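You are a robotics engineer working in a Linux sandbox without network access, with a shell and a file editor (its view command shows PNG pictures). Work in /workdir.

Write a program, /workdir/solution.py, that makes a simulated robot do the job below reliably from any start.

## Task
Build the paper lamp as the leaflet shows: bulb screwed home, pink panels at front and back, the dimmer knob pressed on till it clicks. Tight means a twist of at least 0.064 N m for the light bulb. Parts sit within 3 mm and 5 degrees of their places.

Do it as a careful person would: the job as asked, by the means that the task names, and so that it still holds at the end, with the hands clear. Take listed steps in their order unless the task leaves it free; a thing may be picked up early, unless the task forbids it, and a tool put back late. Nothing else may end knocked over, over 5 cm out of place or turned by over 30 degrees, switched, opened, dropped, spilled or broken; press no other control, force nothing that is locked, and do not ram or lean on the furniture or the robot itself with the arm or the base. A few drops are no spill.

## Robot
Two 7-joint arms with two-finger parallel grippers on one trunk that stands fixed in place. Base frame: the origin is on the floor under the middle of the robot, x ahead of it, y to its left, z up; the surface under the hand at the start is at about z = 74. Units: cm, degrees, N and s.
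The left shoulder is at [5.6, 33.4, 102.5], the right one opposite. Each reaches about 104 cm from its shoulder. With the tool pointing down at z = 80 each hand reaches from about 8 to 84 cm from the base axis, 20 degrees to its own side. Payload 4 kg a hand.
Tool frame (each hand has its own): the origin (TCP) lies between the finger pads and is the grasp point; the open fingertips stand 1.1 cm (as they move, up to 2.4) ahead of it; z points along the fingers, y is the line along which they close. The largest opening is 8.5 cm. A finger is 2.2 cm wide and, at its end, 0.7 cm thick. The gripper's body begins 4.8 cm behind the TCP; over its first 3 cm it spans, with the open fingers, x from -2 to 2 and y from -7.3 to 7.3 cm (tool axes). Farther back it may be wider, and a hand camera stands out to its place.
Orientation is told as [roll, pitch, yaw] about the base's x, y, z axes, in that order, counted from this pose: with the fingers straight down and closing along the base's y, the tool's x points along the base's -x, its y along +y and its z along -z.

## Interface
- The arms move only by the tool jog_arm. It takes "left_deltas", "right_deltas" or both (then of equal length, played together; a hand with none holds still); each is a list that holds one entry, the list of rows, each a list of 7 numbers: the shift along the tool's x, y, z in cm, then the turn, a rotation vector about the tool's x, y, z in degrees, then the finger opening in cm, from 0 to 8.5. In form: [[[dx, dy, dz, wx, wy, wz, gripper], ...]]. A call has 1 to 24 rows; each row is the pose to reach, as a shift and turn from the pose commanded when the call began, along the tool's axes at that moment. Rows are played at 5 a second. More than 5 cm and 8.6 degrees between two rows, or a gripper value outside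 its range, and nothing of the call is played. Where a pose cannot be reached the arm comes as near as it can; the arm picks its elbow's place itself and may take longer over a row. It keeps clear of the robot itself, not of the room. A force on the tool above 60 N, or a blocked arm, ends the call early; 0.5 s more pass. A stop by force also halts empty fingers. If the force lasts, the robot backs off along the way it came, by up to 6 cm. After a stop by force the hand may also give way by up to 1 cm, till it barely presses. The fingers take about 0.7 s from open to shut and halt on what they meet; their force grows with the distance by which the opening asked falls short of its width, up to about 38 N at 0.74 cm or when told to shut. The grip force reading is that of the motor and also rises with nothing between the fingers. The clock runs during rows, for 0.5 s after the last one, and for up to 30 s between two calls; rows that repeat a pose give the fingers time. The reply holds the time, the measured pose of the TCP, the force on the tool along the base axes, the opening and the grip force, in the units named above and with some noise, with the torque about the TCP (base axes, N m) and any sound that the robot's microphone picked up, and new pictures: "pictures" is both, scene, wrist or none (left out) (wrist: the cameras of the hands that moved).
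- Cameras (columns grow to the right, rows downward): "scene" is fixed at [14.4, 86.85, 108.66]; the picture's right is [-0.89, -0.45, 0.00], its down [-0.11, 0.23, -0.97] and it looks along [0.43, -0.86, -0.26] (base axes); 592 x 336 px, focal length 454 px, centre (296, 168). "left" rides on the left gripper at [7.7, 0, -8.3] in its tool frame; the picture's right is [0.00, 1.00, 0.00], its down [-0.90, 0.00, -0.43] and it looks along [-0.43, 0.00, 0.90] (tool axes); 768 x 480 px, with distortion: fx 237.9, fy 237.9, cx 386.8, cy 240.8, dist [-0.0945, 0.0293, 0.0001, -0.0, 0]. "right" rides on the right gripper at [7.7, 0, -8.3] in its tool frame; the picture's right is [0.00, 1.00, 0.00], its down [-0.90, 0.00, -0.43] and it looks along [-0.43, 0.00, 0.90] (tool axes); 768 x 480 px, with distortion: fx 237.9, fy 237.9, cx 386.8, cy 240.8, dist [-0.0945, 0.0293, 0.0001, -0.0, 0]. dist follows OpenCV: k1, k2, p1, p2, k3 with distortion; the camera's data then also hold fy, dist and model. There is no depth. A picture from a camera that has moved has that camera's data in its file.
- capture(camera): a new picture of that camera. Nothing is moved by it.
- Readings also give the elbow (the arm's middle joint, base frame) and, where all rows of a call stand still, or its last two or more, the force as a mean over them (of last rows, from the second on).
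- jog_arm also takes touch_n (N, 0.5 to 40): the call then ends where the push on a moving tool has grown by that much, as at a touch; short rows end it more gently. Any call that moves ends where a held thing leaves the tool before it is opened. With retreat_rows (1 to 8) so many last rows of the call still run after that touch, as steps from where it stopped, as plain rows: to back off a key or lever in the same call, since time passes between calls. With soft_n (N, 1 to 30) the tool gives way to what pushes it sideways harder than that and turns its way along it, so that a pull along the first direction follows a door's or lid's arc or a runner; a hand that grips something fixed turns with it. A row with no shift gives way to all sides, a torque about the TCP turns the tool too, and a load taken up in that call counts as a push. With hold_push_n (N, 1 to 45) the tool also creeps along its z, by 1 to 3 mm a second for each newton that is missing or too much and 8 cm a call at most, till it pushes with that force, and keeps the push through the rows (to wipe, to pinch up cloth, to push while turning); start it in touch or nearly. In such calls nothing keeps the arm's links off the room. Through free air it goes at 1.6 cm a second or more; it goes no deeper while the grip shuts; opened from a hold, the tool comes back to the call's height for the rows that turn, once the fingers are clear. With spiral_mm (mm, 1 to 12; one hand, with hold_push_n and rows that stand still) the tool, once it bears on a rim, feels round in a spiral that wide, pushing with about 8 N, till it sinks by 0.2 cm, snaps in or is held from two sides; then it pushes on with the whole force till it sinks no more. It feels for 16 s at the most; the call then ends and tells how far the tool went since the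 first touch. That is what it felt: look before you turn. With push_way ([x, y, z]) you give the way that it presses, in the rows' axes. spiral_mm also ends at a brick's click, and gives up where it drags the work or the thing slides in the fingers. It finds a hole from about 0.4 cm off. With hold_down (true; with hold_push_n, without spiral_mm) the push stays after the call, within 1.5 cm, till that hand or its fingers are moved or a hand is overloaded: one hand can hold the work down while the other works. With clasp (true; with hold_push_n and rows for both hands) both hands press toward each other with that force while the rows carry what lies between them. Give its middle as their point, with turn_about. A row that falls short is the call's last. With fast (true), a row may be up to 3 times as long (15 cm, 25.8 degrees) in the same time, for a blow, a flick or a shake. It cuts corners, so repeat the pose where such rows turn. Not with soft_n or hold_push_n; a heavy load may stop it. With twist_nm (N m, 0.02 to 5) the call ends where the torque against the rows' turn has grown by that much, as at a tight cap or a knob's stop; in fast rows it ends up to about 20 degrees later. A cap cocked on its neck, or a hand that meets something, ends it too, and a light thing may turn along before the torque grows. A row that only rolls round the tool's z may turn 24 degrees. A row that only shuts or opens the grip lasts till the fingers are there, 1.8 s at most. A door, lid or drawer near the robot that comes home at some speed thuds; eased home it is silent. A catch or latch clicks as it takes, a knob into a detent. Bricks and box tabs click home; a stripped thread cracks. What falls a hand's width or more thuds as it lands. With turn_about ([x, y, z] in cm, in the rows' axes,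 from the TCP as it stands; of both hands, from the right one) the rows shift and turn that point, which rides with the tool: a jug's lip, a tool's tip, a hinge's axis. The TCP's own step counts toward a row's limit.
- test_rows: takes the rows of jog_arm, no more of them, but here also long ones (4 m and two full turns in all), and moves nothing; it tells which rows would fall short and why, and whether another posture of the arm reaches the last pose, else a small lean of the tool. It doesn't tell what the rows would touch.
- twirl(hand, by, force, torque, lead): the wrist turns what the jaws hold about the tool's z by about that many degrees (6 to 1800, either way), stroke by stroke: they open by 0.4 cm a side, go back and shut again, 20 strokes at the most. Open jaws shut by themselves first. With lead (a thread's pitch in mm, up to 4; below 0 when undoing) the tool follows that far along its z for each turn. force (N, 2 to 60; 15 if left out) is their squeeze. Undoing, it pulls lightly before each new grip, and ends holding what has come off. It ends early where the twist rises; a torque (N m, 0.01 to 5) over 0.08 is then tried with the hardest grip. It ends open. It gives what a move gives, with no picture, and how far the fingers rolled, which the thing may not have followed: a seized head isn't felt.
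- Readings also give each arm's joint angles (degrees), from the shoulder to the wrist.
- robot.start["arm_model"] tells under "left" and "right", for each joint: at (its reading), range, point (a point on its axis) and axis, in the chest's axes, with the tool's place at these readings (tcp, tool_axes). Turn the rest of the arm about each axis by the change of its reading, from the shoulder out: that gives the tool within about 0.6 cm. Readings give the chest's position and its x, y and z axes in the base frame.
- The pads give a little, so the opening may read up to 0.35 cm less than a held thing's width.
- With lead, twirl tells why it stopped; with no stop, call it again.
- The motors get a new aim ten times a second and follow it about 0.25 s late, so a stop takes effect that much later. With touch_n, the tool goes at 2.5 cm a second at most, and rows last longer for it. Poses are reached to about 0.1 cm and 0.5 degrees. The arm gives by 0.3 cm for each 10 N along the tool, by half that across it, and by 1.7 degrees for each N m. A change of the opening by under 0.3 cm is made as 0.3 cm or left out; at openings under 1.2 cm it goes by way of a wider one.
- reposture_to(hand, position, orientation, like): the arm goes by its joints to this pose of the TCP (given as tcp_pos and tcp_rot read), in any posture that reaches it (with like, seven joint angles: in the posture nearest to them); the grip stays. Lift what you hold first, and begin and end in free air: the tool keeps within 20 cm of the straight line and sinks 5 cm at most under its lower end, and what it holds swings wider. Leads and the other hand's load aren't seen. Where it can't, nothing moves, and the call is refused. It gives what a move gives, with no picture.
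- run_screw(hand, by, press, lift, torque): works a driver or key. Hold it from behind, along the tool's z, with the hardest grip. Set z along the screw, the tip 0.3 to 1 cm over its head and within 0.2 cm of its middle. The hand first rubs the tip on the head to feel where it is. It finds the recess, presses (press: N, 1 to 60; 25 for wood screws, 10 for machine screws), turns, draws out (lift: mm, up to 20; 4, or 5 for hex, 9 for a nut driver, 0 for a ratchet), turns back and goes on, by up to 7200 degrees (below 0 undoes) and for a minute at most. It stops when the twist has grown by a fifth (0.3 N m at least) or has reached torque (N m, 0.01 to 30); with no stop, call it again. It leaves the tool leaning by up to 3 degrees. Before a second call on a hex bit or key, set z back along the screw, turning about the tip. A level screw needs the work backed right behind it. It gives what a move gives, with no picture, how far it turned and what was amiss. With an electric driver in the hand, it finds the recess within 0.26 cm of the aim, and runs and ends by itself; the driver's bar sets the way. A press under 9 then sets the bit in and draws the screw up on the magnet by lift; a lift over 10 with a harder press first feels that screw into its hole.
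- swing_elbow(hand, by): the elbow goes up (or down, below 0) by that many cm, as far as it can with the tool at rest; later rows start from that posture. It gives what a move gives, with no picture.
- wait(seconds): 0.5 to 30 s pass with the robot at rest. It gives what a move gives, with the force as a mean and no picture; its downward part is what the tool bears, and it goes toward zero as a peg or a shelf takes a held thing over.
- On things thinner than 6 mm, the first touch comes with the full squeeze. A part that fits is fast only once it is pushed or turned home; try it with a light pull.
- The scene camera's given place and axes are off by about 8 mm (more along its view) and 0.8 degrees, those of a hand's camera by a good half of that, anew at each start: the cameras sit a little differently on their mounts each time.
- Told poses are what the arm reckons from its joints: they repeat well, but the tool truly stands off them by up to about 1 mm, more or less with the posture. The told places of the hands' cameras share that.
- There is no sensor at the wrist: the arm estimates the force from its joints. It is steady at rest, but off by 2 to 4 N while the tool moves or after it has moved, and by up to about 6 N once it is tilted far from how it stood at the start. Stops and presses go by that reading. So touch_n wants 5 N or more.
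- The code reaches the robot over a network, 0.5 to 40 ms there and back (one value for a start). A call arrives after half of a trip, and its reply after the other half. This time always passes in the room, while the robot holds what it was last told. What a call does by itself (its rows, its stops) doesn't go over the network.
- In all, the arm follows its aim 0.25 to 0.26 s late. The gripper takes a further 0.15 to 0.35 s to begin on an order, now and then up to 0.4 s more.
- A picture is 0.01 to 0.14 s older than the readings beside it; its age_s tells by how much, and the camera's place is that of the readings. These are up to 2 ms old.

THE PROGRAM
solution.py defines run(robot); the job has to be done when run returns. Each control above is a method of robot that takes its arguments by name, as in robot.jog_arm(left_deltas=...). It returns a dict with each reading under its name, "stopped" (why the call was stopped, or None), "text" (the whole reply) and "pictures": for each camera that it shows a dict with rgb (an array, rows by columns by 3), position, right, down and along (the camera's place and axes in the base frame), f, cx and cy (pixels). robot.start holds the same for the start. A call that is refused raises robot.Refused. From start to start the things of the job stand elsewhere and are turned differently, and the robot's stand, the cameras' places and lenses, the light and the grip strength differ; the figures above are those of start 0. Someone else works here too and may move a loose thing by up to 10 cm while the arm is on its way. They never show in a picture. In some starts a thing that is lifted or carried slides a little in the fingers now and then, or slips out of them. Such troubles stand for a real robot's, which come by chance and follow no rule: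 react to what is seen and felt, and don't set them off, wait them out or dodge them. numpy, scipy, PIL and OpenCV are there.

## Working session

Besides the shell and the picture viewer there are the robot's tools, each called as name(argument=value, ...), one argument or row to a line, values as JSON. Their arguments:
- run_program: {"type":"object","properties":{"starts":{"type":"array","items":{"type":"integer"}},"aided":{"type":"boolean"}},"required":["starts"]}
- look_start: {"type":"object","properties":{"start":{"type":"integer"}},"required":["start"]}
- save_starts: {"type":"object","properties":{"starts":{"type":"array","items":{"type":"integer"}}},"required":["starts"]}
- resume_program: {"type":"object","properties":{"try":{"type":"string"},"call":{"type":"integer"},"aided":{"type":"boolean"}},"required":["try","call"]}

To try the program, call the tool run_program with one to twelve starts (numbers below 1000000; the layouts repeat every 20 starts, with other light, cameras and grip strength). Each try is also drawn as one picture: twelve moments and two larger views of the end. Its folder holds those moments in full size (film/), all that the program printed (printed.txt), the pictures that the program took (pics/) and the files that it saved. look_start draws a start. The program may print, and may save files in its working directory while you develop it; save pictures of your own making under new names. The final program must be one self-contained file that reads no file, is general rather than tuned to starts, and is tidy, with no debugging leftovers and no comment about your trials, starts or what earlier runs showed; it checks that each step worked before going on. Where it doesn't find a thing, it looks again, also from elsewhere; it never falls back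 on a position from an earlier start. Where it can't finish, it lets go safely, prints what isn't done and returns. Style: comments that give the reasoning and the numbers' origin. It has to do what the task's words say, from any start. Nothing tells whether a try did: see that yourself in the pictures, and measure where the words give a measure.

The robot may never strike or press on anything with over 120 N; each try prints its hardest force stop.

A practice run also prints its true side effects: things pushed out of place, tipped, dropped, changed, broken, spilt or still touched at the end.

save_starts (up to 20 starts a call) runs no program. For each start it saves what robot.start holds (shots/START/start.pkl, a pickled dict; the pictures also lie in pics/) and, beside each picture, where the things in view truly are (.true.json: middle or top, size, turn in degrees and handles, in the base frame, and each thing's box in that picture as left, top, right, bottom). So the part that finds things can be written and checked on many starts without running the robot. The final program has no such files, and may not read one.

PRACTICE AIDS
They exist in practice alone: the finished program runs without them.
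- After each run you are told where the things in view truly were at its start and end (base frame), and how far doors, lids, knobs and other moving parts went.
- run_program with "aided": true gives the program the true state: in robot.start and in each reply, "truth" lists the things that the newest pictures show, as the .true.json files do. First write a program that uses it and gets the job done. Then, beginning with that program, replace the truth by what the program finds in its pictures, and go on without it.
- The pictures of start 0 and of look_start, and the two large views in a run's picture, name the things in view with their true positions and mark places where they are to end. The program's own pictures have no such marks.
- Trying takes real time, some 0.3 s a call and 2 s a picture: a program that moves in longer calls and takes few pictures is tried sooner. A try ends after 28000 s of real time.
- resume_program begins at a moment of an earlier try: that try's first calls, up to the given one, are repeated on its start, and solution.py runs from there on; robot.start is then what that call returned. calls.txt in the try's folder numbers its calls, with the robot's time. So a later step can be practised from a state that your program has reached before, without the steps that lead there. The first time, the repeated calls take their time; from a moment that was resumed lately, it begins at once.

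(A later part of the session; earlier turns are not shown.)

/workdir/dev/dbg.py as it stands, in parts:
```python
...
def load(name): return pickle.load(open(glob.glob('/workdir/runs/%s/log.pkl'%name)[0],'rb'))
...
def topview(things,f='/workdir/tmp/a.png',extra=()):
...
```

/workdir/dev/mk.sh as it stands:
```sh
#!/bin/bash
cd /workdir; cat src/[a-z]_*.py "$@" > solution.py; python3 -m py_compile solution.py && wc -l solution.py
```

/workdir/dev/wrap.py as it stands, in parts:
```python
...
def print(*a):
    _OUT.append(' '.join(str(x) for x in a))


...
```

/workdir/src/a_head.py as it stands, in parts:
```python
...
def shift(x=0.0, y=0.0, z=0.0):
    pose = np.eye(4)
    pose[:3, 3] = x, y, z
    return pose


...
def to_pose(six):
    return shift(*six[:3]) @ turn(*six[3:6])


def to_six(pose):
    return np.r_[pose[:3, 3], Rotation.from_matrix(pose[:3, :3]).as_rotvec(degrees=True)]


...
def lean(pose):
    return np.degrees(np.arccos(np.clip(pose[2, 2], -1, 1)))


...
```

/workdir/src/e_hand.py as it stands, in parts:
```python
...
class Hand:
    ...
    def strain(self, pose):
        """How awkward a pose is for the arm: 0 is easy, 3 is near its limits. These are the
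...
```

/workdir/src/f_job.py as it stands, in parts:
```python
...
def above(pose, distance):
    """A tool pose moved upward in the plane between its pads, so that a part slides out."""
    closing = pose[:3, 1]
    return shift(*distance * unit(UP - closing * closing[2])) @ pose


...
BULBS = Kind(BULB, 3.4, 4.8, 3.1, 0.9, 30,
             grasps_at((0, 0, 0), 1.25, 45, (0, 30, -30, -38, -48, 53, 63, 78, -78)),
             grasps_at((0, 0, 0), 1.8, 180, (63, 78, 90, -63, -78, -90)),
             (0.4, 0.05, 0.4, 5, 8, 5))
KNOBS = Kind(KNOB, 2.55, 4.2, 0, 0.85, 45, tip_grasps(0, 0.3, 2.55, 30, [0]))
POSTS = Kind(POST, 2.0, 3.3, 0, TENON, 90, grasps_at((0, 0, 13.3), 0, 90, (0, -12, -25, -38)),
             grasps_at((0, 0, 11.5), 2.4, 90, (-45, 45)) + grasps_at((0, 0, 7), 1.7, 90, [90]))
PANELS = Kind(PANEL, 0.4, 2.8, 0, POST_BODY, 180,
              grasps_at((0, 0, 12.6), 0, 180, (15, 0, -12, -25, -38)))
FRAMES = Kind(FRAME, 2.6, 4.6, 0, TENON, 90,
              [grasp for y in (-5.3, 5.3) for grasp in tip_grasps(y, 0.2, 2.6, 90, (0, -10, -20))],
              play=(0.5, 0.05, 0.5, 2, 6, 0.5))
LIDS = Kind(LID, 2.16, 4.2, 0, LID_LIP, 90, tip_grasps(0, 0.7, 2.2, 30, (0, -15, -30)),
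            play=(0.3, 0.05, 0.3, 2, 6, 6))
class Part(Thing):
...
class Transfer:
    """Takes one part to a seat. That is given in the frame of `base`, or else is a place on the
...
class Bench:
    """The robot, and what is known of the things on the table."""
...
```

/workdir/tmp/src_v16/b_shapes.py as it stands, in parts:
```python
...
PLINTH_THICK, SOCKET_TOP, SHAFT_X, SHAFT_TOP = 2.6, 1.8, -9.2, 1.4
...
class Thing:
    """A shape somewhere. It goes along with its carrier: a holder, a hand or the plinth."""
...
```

```bash
cd /workdir && cat dev/wrap.py dev/lg.sh dev/dbg.py dev/drop2.py dev/t9.py dev/ed.py; ls runs/019_* | head -30
```

```text
# ---- development logging (not part of the final file)
import pickle as _pickle, time as _time, traceback as _tb
np.set_printoptions(precision=2, suppress=True, linewidth=200)
_LOG = []
_T0 = _time.process_time()
_OUT = []
_print = print


def print(*a):
    _OUT.append(' '.join(str(x) for x in a))


_run = run
_look = Hand.look
_B = []


def _logged_look(self):
    view = _look(self)
    b = self.bench
    _LOG.append(dict(arm=self.name, jpg=cv2.imencode('.png', view.rgb.astype(np.uint8))[1], lens=view.lens, tool=view.tool, mount=self.mount,
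                     hands=[(h.pose, h.reading('opening')) for h in b.hands], t=b.state['time_s'], call=b.robot.n, truth=b.robot.truth,
                     things=[(t.name, [k for k, v in globals().items() if v is t.shape][0], t.pose, t.carrier.name if t.carrier else None) for t in b.things]))
    view.index = len(_LOG) - 1
    print('   look', view.index, self.name, 'call', b.robot.n, 't', b.state['time_s'], self.swing.round(1), 'q', np.round(self.reading('joint angles')).astype(int), self.wrist_angles(self.pose).round(), 'elbow', round(self.reading('elbow')[2]))
    return view


Hand.look = _logged_look


_S = [0, 0]
_fit, _fit_from, _anchor, _align = fit, fit_from, anchor, align


def fit(*a, **k):
    _S[0] = _fit(*a, **k)
    return _S[0]


def fit_from(*a, **k):
    _S[0] = _fit_from(*a, **k)
    return _S[0]


def align(*a, **k):
    _S[1] = _align(*a, **k)
    return _S[1]


def _trace(cls, name, before=None, after=None):
    inner = getattr(cls, name) if cls else globals()[name]

    def outer(*a, **k):
        memo = before(*a) if before else None
        try:
            result = inner(*a, **k)
        except Setback:
            print('  ! in', name, 'support %.2f' % _S[0])
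            raise
        if after:
            after(result, memo, *a)
        return result
    setattr(cls, name, outer) if cls else globals().__setitem__(name, outer)


def _seen(t):
    s = t.part.carrier if t.kind in (POSTS, PANELS) else t.part
    return s and s.pose


def _truth(b, part):
    key = part.name.split()[-1]
    seen = {(tuple(x['centre']), x['yaw'], x['tilt']) for l in _LOG[-6:] for x in l['truth'] or () if key in x['name'] and 'holder' not in x['name']}
    c = carry(part.pose, part.shape.middle)
    return sorted(seen, key=lambda x: norm(x[0] - c))[:1]


_trace(Bench, 'find', after=lambda r, m, b, t, *a: print('found', t.name, to_six(t.pose)))
_trace(Bench, 'calibrate', lambda b, h: h.mount, lambda r, m, b, h: print('calibrated', h.name, '%.2f' % _S[1], to_six(inv(m) @ h.mount), to_six(b.plinth.pose)))
_trace(Bench, 'sort_panels', after=lambda r, m, b: print('pink', np.array([pinkness(p, b.views, b.things) for p in b.panels])))
_trace(Bench, 'mount', lambda b, p, s: print('==', p.name))
_trace(Bench, 'lay_out', lambda b, p, s: print('  lay out', p.name))
_trace(Hand, 'take_working_posture', lambda h: print('  posture', h.name, np.round(h.reading('joint angles'))))
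_trace(Bench, 'take_stock', after=lambda r, m, b, p, *a: print('  stock', p.name, '%.2f' % _S[0], carry(p.pose, p.shape.middle), 'lean %.0f' % lean(p.pose), 'views', len(b.views), _truth(b, p)))
_trace(None, 'locate_among', after=lambda r, m, *a: print('  among', r, '%.2f' % _S[0]))
_trace(Bench, 'view_lamp', after=lambda r, m, b, h: print('  lamp %.2f %.2f' % tuple(_S), to_six(b.plinth.pose)))
_trace(Bench, 'screw_bulb', after=lambda r, m, b: print('  bulb home %.2f' % _S[0], to_six(b.bulb.local)))
_trace(Bench, 'press_knob', after=lambda r, m, b: print('  press', b.heard))
_trace(Transfer, 'plan', after=lambda r, m, t, *a: print('  plan', *((t.hand.name, t.hand.swing_at(t.part.pose @ t.grasp), t.hand.swing_at(t.place.pose @ t.grasp), 'grasp', to_six(t.grasp).round(1)) if r else ('NONE', len(t.options())))))
_trace(Transfer, 'look_at_part', _seen, lambda r, m, t: m is None or print('  near %.2f' % _S[0], to_six(inv(m) @ _seen(t))))
_trace(Transfer, 'gauge', lambda t: t.part.local, lambda r, m, t: print('  gauge %.2f' % _S[0], to_six(t.part.local @ inv(m)), 'off', to_six(inv(t.place.pose) @ t.part.pose)))
_trace(Transfer, 'sink', lambda t: print('  peck', to_six(inv(t.place.pose) @ t.part.pose), t.hand.reading('force')), lambda r, m, t: print('    sunk', r, '%.2f' % t.height(), t.hand.reading('force')))
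_trace(Transfer, 'is_seated', lambda t: print('  check %.2f' % _S[0], to_six(inv(t.place.pose) @ t.part.pose)))
_trace(Transfer, 'set_down', lambda t, p: print('  set down', to_six(p)))


class _Proxy:
    def __init__(self, robot):
        self.r, self.start, self.Refused, self.n, self.truth = robot, robot.start, robot.Refused, 0, None

    def __getattr__(self, name):
        def call(**k):
            try:
                o = getattr(self.r, name)(**k)
            except self.r.Refused as e:
                print('   REFUSED', name, str(e)[:300])
                raise
            finally:
                self.n += 1
            if o.get('truth'):
                self.truth = o['truth']
            if name == 'test_rows':
                if any('fall short' in x for x in o):
                    print('   short:', o['text'][:260])
            elif name != 'capture':
                extra = [l[:160] for l in o['text'].split('\n') if not l.startswith(('left_', 'right_', 'chest', 'time_s', 'truth', 'stops so far')) and l.strip() and 'joints allow' not in l]
                if extra:
                    print('   [%d %.0fs %s]' % (self.n, o['time_s'], name), extra)
                    if 'left the tool' in o['text']:
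                        print('   AT', o['left_tcp_pos'], o['left_opening'], o['right_tcp_pos'], o['right_opening'])
            return o
        return call


def run(robot):
    t0, c0 = _time.time(), _time.process_time()
    proxy = _Proxy(robot)
    try:
        _run(proxy)
    except Exception:
        print(_tb.format_exc())
    print('calls', proxy.n, 'pictures', len(_LOG), 'real', round(_time.time() - t0), 'cpu', round(_time.process_time() - c0))
    open('debug.txt', 'w').write('\n'.join(_OUT) + '\n')
    _print('\n'.join(l[:200] for l in [l for l in _OUT if l.startswith('Setback')] + _OUT[-2:]))
    _pickle.dump(_LOG, open('log.pkl', 'wb'))
#!/bin/bash
# compact log: lg.sh RUN_DIR [from-pattern]
sed -e 's/  */ /g' -e 's/\[ /[/g' -e 's/ \]/]/g' -e "s/stopped in row \([0-9]*\) ([a-z]* hand): the force on the tool changed by.*/touch \1/" /workdir/runs/$1/debug.txt | grep -v -e "touch [0-9]*$" -e "\['stops so far: [0-9]*'\]" | cut -c1-${W:-150}
import sys,pickle,glob,os
src=''.join(open(f).read() for f in sorted(glob.glob('/workdir/src/[a-z]_*.py')))
exec(compile(src,'lib','exec'))
np.set_printoptions(precision=2,suppress=True,linewidth=200)
def loadlog(n): return pickle.load(open(sorted(glob.glob('/workdir/runs/%03d_*'%n))[0]+'/log.pkl','rb'))
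MOUNT0={'right':to_pose([7.782,0.036,-8.304,-20.32,-19.898,88.581]),'left':to_pose([7.965,0.49,-8.278,-20.879,-19.613,88.282])}
def oldview(l):
    t=tool_pose(l['p'],*l['rot']);return View(l['pic'],t,MOUNT0[l['arm']],[Thing('hand',hand_shape(float(l['g'])),t)])
def draw(view,things,others=(),crop=None,zoom=2,hand=False,reach=2):
    im=cv2.resize(np.clip(255*(view.rgb[...,::-1]/255)**.8,0,255).astype(np.uint8),None,fx=zoom,fy=zoom,interpolation=cv2.INTER_CUBIC)
    allp=[]
    def dot(p,c):
        for q in p:
            if abs(q).max()<5000: cv2.circle(im,(int((q[0]+.5)*zoom*16-8),int((q[1]+.5)*zoom*16-8)),16,c,-1,cv2.LINE_AA,4)
    for t in things:
        placed=inv(view.pose)@t.pose
        pts,_,out,_,_=t.shape.edges(inv(placed)[:3,3]);oth=[o for o in list(others)+list(things) if o is not t]
        ok=view.shows(carry(t.pose,pts+.06*out),oth);p=view.pixels(carry(placed,pts[ok]));dot(p,(0,0,255));allp.append(p)
        if reach: dot(view.match(t.shape,placed,reach,oth)[1],(0,255,255))
    if hand:
        for h in view.hands:
            for s in h.shape.solids:
                s2=Solid(s.corners,.15);P=carry(inv(view.pose)@h.pose,s2.points);dot(view.pixels(P[P[:,2]>1]),(255,255,0))
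    if crop:
        p=np.vstack(allp);c=((p.min(0)+p.max(0))/2*zoom).astype(int) if len(p) else np.array([384,240])*zoom
        w,h=crop;x0=int(np.clip(c[0]-w//2,0,im.shape[1]-w));y0=int(np.clip(c[1]-h//2,0,im.shape[0]-h));im=im[y0:y0+h,x0:x0+w]
    return im[::-1,::-1].copy()
def sheet(ims,cols,f='/workdir/tmp/a.png'):
    ims=list(ims)
    while len(ims)%cols: ims.append(ims[0]*0)
    cv2.imwrite(f,np.vstack([np.hstack(ims[i:i+cols]) for i in range(0,len(ims),cols)]))
def load(name): return pickle.load(open(glob.glob('/workdir/runs/%s/log.pkl'%name)[0],'rb'))
def lview(l,mount=None):
    f,cx,cy,dist=l['lens']
    pic=dict(f=f,cx=cx,cy=cy,dist=dist,rgb=cv2.imdecode(l['jpg'],1))
    return View(pic,l['tool'],l['mount'] if mount is None else mount,[Thing('hand',hand_shape(min(8.5,g)),p) for p,g in l['hands']])
def lthings(l): return [Thing(n,globals()[s],p) for n,s,p,c in l["things"]]
def draw(view,things,others=(),crop=None,zoom=2,hand=False,reach=2,label=''):
    im=cv2.resize(np.clip(255*(view.rgb[...,::-1]/255)**.8,0,255).astype(np.uint8),None,fx=zoom,fy=zoom,interpolation=cv2.INTER_CUBIC)
    allp=[np.zeros((0,2))]
    def dot(p,c):
        for q in p:
            if abs(q).max()<5000: cv2.circle(im,(int((q[0]+.5)*zoom*16-8),int((q[1]+.5)*zoom*16-8)),16 if zoom>1 else 8,c,-1,cv2.LINE_AA,4)
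    for t in things:
        oth=list(others)+[x for x in things if x not in others]
        p=view.pixels(carry(inv(view.pose)@t.pose,view.expects(t,oth)[0]));dot(p,(0,0,255));allp.append(p)
        if reach:
            m=view.match(t,reach,oth);dot(m[1][m[3]],(0,255,255));dot(m[1][~m[3]],(255,128,0))
    if hand:
        for h in view.hands:
            for s in h.shape.solids:
                s2=Solid(s.corners,.15);P=carry(inv(view.pose)@h.pose,s2.points);dot(view.pixels(P[P[:,2]>1]),(255,255,0))
    if crop:
        p=np.vstack(allp);c=((p.min(0)+p.max(0))/2*zoom).astype(int) if len(p) else np.array([384,240])*zoom
        w,h=crop;x0=int(np.clip(c[0]-w//2,0,im.shape[1]-w));y0=int(np.clip(c[1]-h//2,0,im.shape[0]-h));im=im[y0:y0+h,x0:x0+w]
    im=im[::-1,::-1].copy()
    cv2.putText(im,str(label),(4,16),0,.55,(255,255,255),2);cv2.putText(im,str(label),(4,16),0,.55,(0,0,0),1)
    return im
def topview(things,f='/workdir/tmp/a.png',extra=()):
    im=np.full((520,900,3),255,np.uint8)
    px=lambda P:np.c_[450-P[:,1]*8,520-(P[:,0]-22)*8].astype(np.int32)
    for t in things:
        for s in t.shape.solids: cv2.polylines(im,[cv2.convexHull(px(carry(t.pose,s.corners)))],True,(0,0,0))
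    for P in extra:
        for x,y,z,r in P: cv2.circle(im,tuple(map(int,px(np.array([[x,y]]))[0])),int(r*8),(0,0,255))
    return im


# ---- experiment: let chosen parts fall on their way, or believe them elsewhere, once each
_come, _pick, _survey = Transfer.come_over_seat, Transfer.pick, Bench.survey
_PLAN = {}


def _new_survey(self):
    _survey(self)
    rng = np.random.default_rng(int(self.robot.start['pictures']['left']['rgb'].astype(float).sum()) % 100000)
    _PLAN['rng'] = rng
    for p in rng.permutation(self.posts)[:2]:
        _PLAN[id(p)] = 'carry'
    _PLAN[id(rng.choice(self.panels))] = 'lift'
    a, b, c = rng.permutation([self.knob, self.lid, self.frame, self.bulb])[:3]
    _PLAN[id(a)] = 'carry' if a is not self.bulb else 'lift'
    if not b.carrier:
        _PLAN[id(b)] = 'belief'


def _new_come(self):
    how = _PLAN.pop(id(self.part), None)
    if how in ('carry', 'lift'):
        hand, rng = self.hand, _PLAN['rng']
        path = hand.route(hand.swing, self.over_seat(self.hover), load=hand.load)[:4] if how == 'carry' else [raised(hand.pose, 1.5 * k) for k in (1, 2, 3)]
        rows = hand.rows(path)
        for r in rows[hand.name + '_deltas'][0][int(rng.integers(0, 2)):]:
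            r[6] = self.kind.width + 0.6
        hand.asked = self.kind.width + 0.6
        self.bench.do('jog_arm', **rows)
        print('DROP', how, self.part.name)
        hand.follow([hand.pose])
    _come(self)


def _new_pick(self):
    if _PLAN.get(id(self.part)) == 'belief':
        del _PLAN[id(self.part)]
        self.part.pose = shift(-4, 4 * np.sign(self.part.pose[1, 3])) @ self.part.pose
        print('BELIEF', self.part.name)
    _pick(self)


Bench.survey, Transfer.come_over_seat, Transfer.pick = _new_survey, _new_come, _new_pick
exec(open('/workdir/dev/dbg.py').read())
import json,time
class R:
    Refused=Exception
    def __init__(s,st): s.start=st
def world(s):
    st=pickle.load(open(f'/workdir/shots/{s}/start.pkl','rb'));b=Bench(R(st));T={}
    for f in glob.glob(f'/workdir/shots/{s}/pics/*.true.json'):
        for t in json.load(open(f))['things']: T[(t['name'],tuple(t['centre']))]=t
    pan=[t for t in T.values() if 'lamp panel' in t['name']]
    for t in T.values():
        n=t['name'];x,y,z=t['centre'];a=t['yaw']
        if 'plinth' in n: b.plinth.pose=shift(x+2,y,76.6)
        elif 'post holder' in n: b.holder.pose=shift(x,y,76.2)@turn(z=a)
        elif 'frame' in n: b.frame.pose=shift(x,y,74)@turn(z=a)
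        elif 'lid' in n: b.lid.pose=shift(x,y,74.6)@turn(z=a)
        elif 'knob' in n: b.knob.pose=shift(x,y,74)
        elif 'bulb' in n and t['tilt']>50: b.bulb.pose=shift(x,y,z)@turn(z=a)@turn(y=78)@shift(z=1.45);b.bulb.local[2,3]=75.75
        elif 'bulb' in n: b.bulb.pose=shift(x,y,z+1.45)
    c=np.mean([p['centre'] for p in pan],0);b.rack.pose=shift(c[0],c[1],76.6)@turn(z=pan[0]['yaw']-90)
    b.panels=[b.panels[i] for i in (1,3,0,2)]
    b.things=[b.plinth,b.holder,b.rack,b.frame,b.lid,b.knob,b.bulb]+b.posts+b.panels
    return b
if __name__=='__main__':
  for s in eval(sys.argv[1]):
    b=world(s);posts=sorted(b.posts,key=lambda post:norm((post.pose-b.plinth.pose)[:2,3]))
    jobs=[(b.bulb,shift(z=5.55)),(b.knob,shift(SHAFT_X,0,.15))]+[(p,shift(a*5.2,c*5.2)) for p,(a,c) in zip(posts,CORNERS)]+list(zip(b.panels,[shift(0,POST_PITCH),shift(0,-POST_PITCH),shift(POST_PITCH)@turn(z=90),shift(-POST_PITCH)@turn(z=90)]))+[(b.frame,shift(z=14)),(b.lid,shift(z=15.2))]
    o=[];t0=time.time()
    for p,seat in jobs:
        tr=Transfer(b,p,seat,b.plinth);op=tr.options();txt='NONE'
        for k,(c,h,g,an) in enumerate(op[:40]):
            take,put=p.pose@g,b.plinth.pose@seat@turn(z=an)@g
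            r1=h.route(h.swing_at(h.home),raised(take,APPROACH),p.kind.opening)
            r2=h.route(h.swing_at(raised(take,LIFT)),raised(put,tr.hover),p.kind.width,(p,inv(g)))
            if r1 is not None and r2 is not None:
                a,z=h.swing_at(take),h.swing_at(put)
                txt='%s%.1f/%.0f,%.0f%s'%(h.name[0],c,norm(a[3:5]),norm(z[3:5]),'#%d'%k if k else '');break
        o.append(txt);p.carrier,p.local=b.plinth,seat
    print(s,' '.join(o),'%.0fs'%(time.time()-t0),flush=True)
def sub(f,a,b):
    f='/workdir/src/'+f if '/' not in f else f
    s=open(f).read(); assert s.count(a)==1,(f,s.count(a),a); open(f,'w').write(s.replace(a,b))
def between(f,a,z,b):
    f='/workdir/src/'+f if '/' not in f else f
    s=open(f).read(); assert s.count(a)==1,(f,s.count(a),a); i=s.index(a); j=s.index(z,i+1) if z else len(s); open(f,'w').write(s[:i]+b+s[j:])
runs/019_start121:
calls.txt
debug.txt
film
film.png
log.pkl
pics
printed.txt
solution.py

runs/019_start123:
calls.txt
debug.txt
film
film.png
log.pkl
pics
printed.txt
solution.py

runs/019_start127:
calls.txt
debug.txt
film
film.png
log.pkl
pics
printed.txt
solution.py
```

```bash
cd /workdir && dev/mk.sh dev/wrap.py && W=200 dev/lg.sh 019_start132 | grep -v '^ look' | head -40; cat > dev/p1.py <<'E'
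exec(open('/workdir/dev/dbg.py').read())
class R:
    Refused=Exception
    def __init__(s,st): s.start=st
def bench_from(l):
    st=pickle.load(open('/workdir/shots/0/start.pkl','rb'));b=Bench(R(st))
    kinds={'BULB':BULBS,'KNOB':KNOBS,'POST':POSTS,'PANEL':PANELS,'FRAME':FRAMES,'LID':LIDS}
    b.things=[]
    for n,s,p,c in l['things']:
        t=Part(n,kinds[s],p) if s in kinds else Thing(n,globals()[s],p)
        b.things.append(t)
        if s=='PLINTH': b.plinth=t;b.table=p[2,3]-PLINTH_THICK
    return b
E
python3 - <<'E'
exec(open('/workdir/dev/p1.py').read())
L=load('019_start132');print(len(L))
for n,s,p,c in L[-1]['things']: print(n,to_six(p))
b=bench_from(L[-1])
cv2.imwrite('/workdir/tmp/a.png',topview(b.things))
E
```

```text
1840 solution.py
 posture right [-1. 32. -40. 73. 20. 82. 143.]
 posture left [-10. 17. -24. 88. 7. 76. 165.]
found plinth [52.81 -5.06 77.6 0.29 0.34 -0.4]
calibrated left 0.98 [0.15 0.19 -0.38 -0.19 -0. -0.12] [52.86 -5.08 76.55 0. 0. 0.02]
calibrated right 0.99 [0.1 -0.32 0.78 -0.41 -0.23 -0.47] [52.91 -4.97 76.57 0. 0. -0.2]
found post holder [63.88 21.49 76.11 0.05 0.06 -91.94]
found panel rack [60.48 -31.93 76.55 -0. 0.02 105.76]
pink [0. 0. 0.72 0.92]
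found top frame [44.76 14.33 73.96 0.02 -0. 83.98]
found lid [43.97 36.26 74.58 -0. 0. 71.3]
found bulb [58.23 6.79 75.68 -98.59 24.29 121.8]
found knob [32.98 -13.29 73.96 0. -0. -0.7]
== bulb
 plan NONE 0
 lay out bulb
 plan NONE 0
 lay out bulb
 plan NONE 0
 lay out bulb
 plan NONE 0
 lay out bulb
 plan NONE 0
 lay out bulb
 plan NONE 0
 lay out bulb
Stopped: neither hand has a clear way with the bulb. Not done: bulb, knob, posts, white panels, pink panels, top frame, lid.
calls 49 pictures 14 real 125 cpu 38
14
plinth [52.91 -4.97 76.57  0.    0.   -0.2 ]
```

View /workdir/runs/019_start132/film.png

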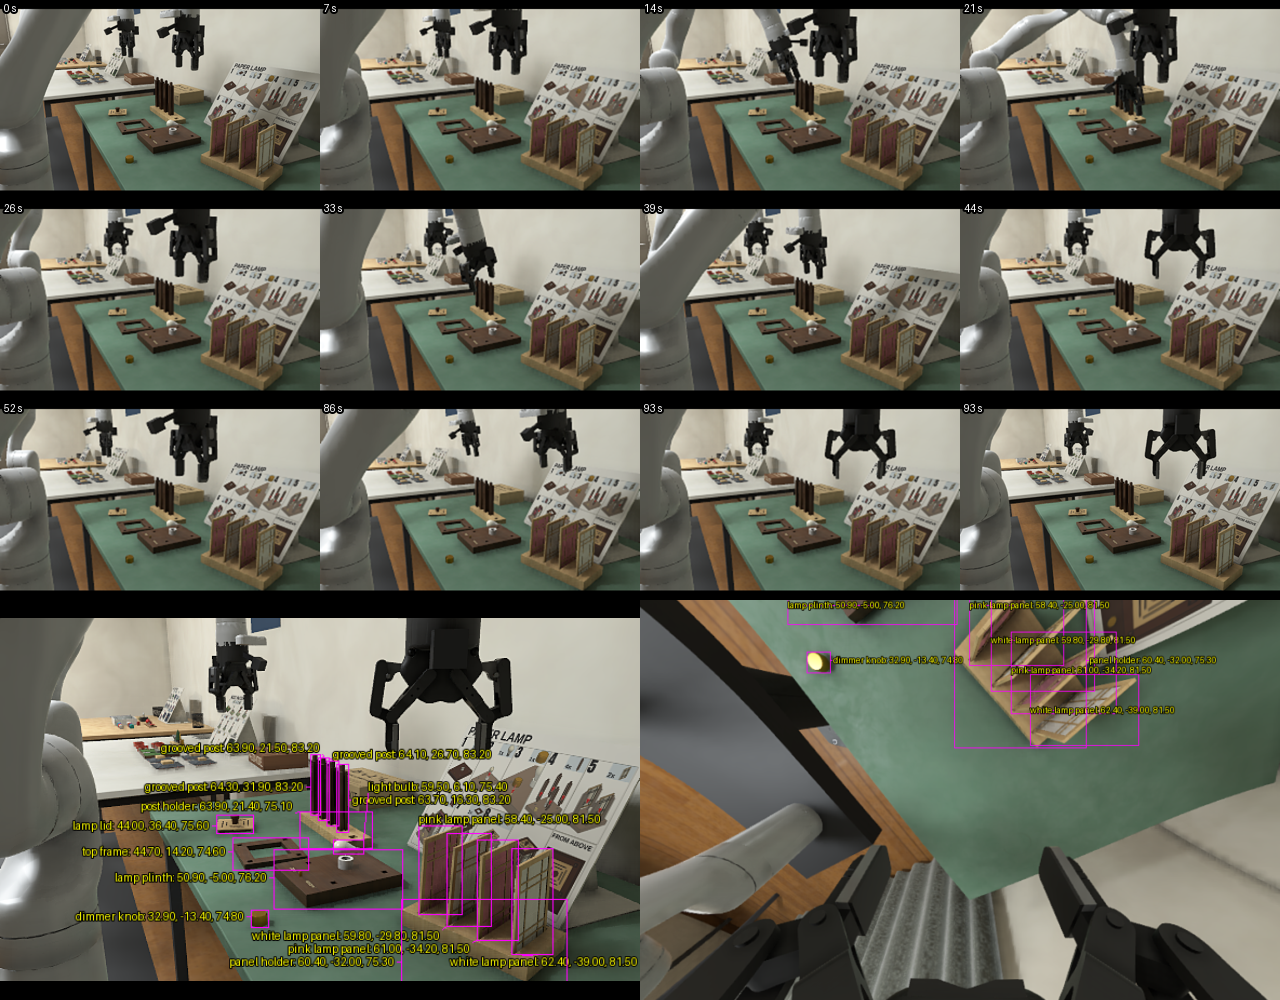

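```bash
cd /workdir && cat > tmp/q.py <<'E'
exec(open('/workdir/dev/p1.py').read())
st=pickle.load(open('/workdir/shots/0/start.pkl','rb'));b=Bench(R(st))
b.plinth.pose=to_pose([52.91,-4.97,76.57,0,0,-.2]);b.table=73.97
b.holder.pose=to_pose([63.88,21.49,76.11,0,0,-91.94]);b.rack.pose=to_pose([60.48,-31.93,76.55,0,0,105.76])
b.frame.pose=to_pose([44.76,14.33,73.96,0,0,83.98]);b.lid.pose=to_pose([43.97,36.26,74.58,0,0,71.3])
b.bulb.pose=to_pose([58.23,6.79,75.68,-98.59,24.29,121.8]);b.knob.pose=to_pose([32.98,-13.29,73.96,0,0,0])
b.things=[b.plinth,b.holder,b.rack,b.frame,b.lid,b.knob,b.bulb]+b.posts+b.panels
cv2.imwrite('/workdir/tmp/a.png',topview(b.things))
print(b.bulb.pose)
tr=Transfer(b,b.bulb,shift(z=5.55),b.plinth)
names=['table']+[t.name for t in b.things if t is not b.bulb]
for hand in b.hands:
  for g,risk in BULBS.grasps:
    pose=b.bulb.pose@g
    s=max(hand.strain(pose),hand.strain(above(pose,7)))
    if s<np.inf:
        way=[above(pose,h) for h in np.linspace(0,7,5)]
        gaps=np.minimum(hand.gaps(way,BULBS.opening,[b.bulb]),hand.gaps([pose],BULBS.width,[b.bulb]))
        print(hand.name,risk,to_six(g).round(0),'tilt %.0f'%(180-lean(pose)),'%.1f'%s,[(names[i],round(gaps[i],2)) for i in np.argsort(gaps)[:3]])
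E
python3 tmp/q.py
```

```text
[[-0.18 -0.46 -0.87 58.23]
 [ 0.1  -0.89  0.45  6.79]
 [-0.98  0.    0.21 75.68]
 [ 0.    0.    0.    1.  ]]
left 0 [ -1.   0.   1.   0. 150.   0.] tilt 48 4.1 [('post holder', np.float64(-0.63)), ('table', np.float64(0.35)), ('plinth', np.float64(1.02))]
left 0 [ -1.   0.   1.   0. 142.   0.] tilt 40 3.1 [('post holder', np.float64(-0.67)), ('table', np.float64(0.35)), ('plinth', np.float64(1.01))]
left 0 [ -1.   0.   1.   0. 132.   0.] tilt 30 2.1 [('post holder', np.float64(-0.67)), ('table', np.float64(0.39)), ('plinth', np.float64(1.01))]
left 0 [ -1.   0.   0.   0. 102.   0.] tilt 0 0.1 [('post holder', np.float64(-0.6)), ('plinth', np.float64(0.58)), ('table', np.float64(0.65))]
left 0 [ -0.  -0.   1. -58. 140.  16.] tilt 58 4.9 [('table', np.float64(-1.22)), ('post holder', np.float64(-0.36)), ('post', np.float64(0.58))]
left 0 [ -1.  -1.   0. -40.  96.  32.] tilt 44 1.2 [('post', np.float64(-4.86)), ('post', np.float64(-4.77)), ('post holder', np.float64(-1.41))]
left 0 [ -0.   0.   1. 151. -63.  41.] tilt 58 2.9 [('table', np.float64(-1.22)), ('plinth', np.float64(-0.46)), ('post holder', np.float64(0.1))]
left 0 [ -1.   1.   1. 135. -56.  67.] tilt 47 2.5 [('table', np.float64(-1.12)), ('plinth', np.float64(-0.86)), ('post holder', np.float64(0.41))]
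left 0 [ -1.   1.   1. 126. -52.  77.] tilt 45 3.1 [('plinth', np.float64(-1.37)), ('table', np.float64(-1.05)), ('post holder', np.float64(0.57))]
left 0 [ -1.   1.   0. 113. -47.  91.] tilt 44 4.1 [('plinth', np.float64(-1.83)), ('table', np.float64(-1.01)), ('post holder', np.float64(0.44))]
left 0 [ -1.   0.   1. 174.  -0.  47.] tilt 48 2.8 [('post holder', np.float64(-0.63)), ('table', np.float64(0.35)), ('top frame', np.float64(0.7))]
left 0 [ -1.   0.   1. 161.  -0.  80.] tilt 25 2.2 [('post holder', np.float64(-0.68)), ('table', np.float64(0.41)), ('plinth', np.float64(0.97))]
left 0 [ -1.   0.   1. 153.  -0.  94.] tilt 15 2.0 [('post holder', np.float64(-0.69)), ('table', np.float64(0.49)), ('plinth', np.float64(0.83))]
left 0 [ -1.   0.   0. 140.  -0. 113.] tilt 0 2.2 [('post holder', np.float64(-0.6)), ('plinth', np.float64(0.58)), ('table', np.float64(0.65))]
left 0 [  -0.   -0.    1. -151.  -63.  -41.] tilt 58 3.3 [('table', np.float64(-1.22)), ('post holder', np.float64(-0.36)), ('top frame', np.float64(1.01))]
left 0 [  -1.   -1.    1. -126.  -52.  -77.] tilt 45 3.3 [('post', np.float64(-2.38)), ('post', np.float64(-1.48)), ('table', np.float64(-1.05))]
left 0 [ -0.   0.   1.  58. 140. -16.] tilt 58 3.0 [('table', np.float64(-1.22)), ('plinth', np.float64(-0.46)), ('post holder', np.float64(0.1))]
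left 0 [ -1.   1.   1.  55. 133. -19.] tilt 54 2.4 [('table', np.float64(-1.2)), ('plinth', np.float64(-0.77)), ('post holder', np.float64(0.19))]
left 0 [ -1.   1.   1.  51. 124. -23.] tilt 49 2.2 [('table', np.float64(-1.15)), ('plinth', np.float64(-0.62)), ('post holder', np.float64(0.33))]
left 0 [ -1.   1.   0.  40.  96. -32.] tilt 44 3.0 [('plinth', np.float64(-1.83)), ('table', np.float64(-1.01)), ('post holder', np.float64(0.44))]
left 3 [ -2.   0.   1.   0. 117.   0.] tilt 15 0.8 [('post holder', np.float64(-0.56)), ('table', np.float64(1.02)), ('plinth', np.float64(1.09))]
left 3 [ -2.   0.   0.   0. 102.   0.] tilt 0 0.1 [('post holder', np.float64(-0.6)), ('plinth', np.float64(0.96)), ('table', np.float64(1.2))]
left 3 [-2.  0. -0.  0. 90.  0.] tilt 12 1.0 [('post holder', np.float64(-0.6)), ('plinth', np.float64(0.68)), ('table', np.float64(1.05))]
left 3 [ -2.   0.   1. 153.  -0.  94.] tilt 15 2.0 [('post holder', np.float64(-0.56)), ('table', np.float64(1.02)), ('plinth', np.float64(1.09))]
left 3 [ -2.   0.   0. 140.  -0. 113.] tilt 0 2.2 [('post holder', np.float64(-0.6)), ('plinth', np.float64(0.96)), ('table', np.float64(1.2))]
right 0 [ -1.   0.   1.   0. 150.   0.] tilt 48 4.3 [('post holder', np.float64(-0.63)), ('table', np.float64(0.35)), ('plinth', np.float64(1.02))]
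right 0 [ -1.   0.   1.   0. 142.   0.] tilt 40 3.8 [('post holder', np.float64(-0.67)), ('table', np.float64(0.35)), ('plinth', np.float64(1.01))]
right 0 [ -1.   0.   1.   0. 132.   0.] tilt 30 3.0 [('post holder', np.float64(-0.67)), ('table', np.float64(0.39)), ('plinth', np.float64(1.01))]
right 0 [ -1.   0.   0.   0. 102.   0.] tilt 0 1.9 [('post holder', np.float64(-0.6)), ('plinth', np.float64(0.58)), ('table', np.float64(0.65))]
right 0 [ -0.   0.   1. 151. -63.  41.] tilt 58 2.6 [('table', np.float64(-1.22)), ('plinth', np.float64(-0.46)), ('post holder', np.float64(0.1))]
right 0 [ -1.   1.   1. 135. -56.  67.] tilt 47 1.9 [('table', np.float64(-1.12)), ('plinth', np.float64(-0.86)), ('post holder', np.float64(0.41))]
right 0 [ -1.   1.   1. 126. -52.  77.] tilt 45 2.1 [('plinth', np.float64(-1.37)), ('table', np.float64(-1.05)), ('post holder', np.float64(0.57))]
right 0 [ -1.   0.   1. 174.  -0.  47.] tilt 48 3.3 [('post holder', np.float64(-0.63)), ('table', np.float64(0.35)), ('top frame', np.float64(0.7))]
right 0 [ -1.   0.   1. 161.  -0.  80.] tilt 25 2.4 [('post holder', np.float64(-0.68)), ('table', np.float64(0.41)), ('plinth', np.float64(0.97))]
right 0 [ -1.   0.   1. 153.  -0.  94.] tilt 15 2.0 [('post holder', np.float64(-0.69)), ('table', np.float64(0.49)), ('plinth', np.float64(0.83))]
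right 0 [ -1.   0.   0. 140.  -0. 113.] tilt 0 1.9 [('post holder', np.float64(-0.6)), ('plinth', np.float64(0.58)), ('table', np.float64(0.65))]
right 0 [ -0.   0.   1.  58. 140. -16.] tilt 58 4.7 [('table', np.float64(-1.22)), ('plinth', np.float64(-0.46)), ('post holder', np.float64(0.1))]
right 0 [ -1.   1.   1.  55. 133. -19.] tilt 54 4.3 [('table', np.float64(-1.2)), ('plinth', np.float64(-0.77)), ('post holder', np.float64(0.19))]
right 0 [ -1.   1.   1.  51. 124. -23.] tilt 49 3.9 [('table', np.float64(-1.15)), ('plinth', np.float64(-0.62)), ('post holder', np.float64(0.33))]
right 3 [ -2.   0.   1.   0. 117.   0.] tilt 15 2.0 [('post holder', np.float64(-0.56)), ('table', np.float64(1.02)), ('plinth', np.float64(1.09))]
right 3 [ -2.   0.   0.   0. 102.   0.] tilt 0 1.9 [('post holder', np.float64(-0.6)), ('plinth', np.float64(0.96)), ('table', np.float64(1.2))]
right 3 [-2.  0. -0.  0. 90.  0.] tilt 12 2.5 [('post holder', np.float64(-0.6)), ('plinth', np.float64(0.68)), ('table', np.float64(1.05))]
right 3 [ -2.   0.   1. 153.  -0.  94.] tilt 15 2.0 [('post holder', np.float64(-0.56)), ('table', np.float64(1.02)), ('plinth', np.float64(1.09))]
right 3 [ -2.   0.   0. 140.  -0. 113.] tilt 0 2.0 [('post holder', np.float64(-0.6)), ('plinth', np.float64(0.96)), ('table', np.float64(1.2))]
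right 3 [ -2.   0.   0. 127.  -0. 127.] tilt 12 2.6 [('post holder', np.float64(-0.6)), ('plinth', np.float64(0.68)), ('table', np.float64(1.05))]
```

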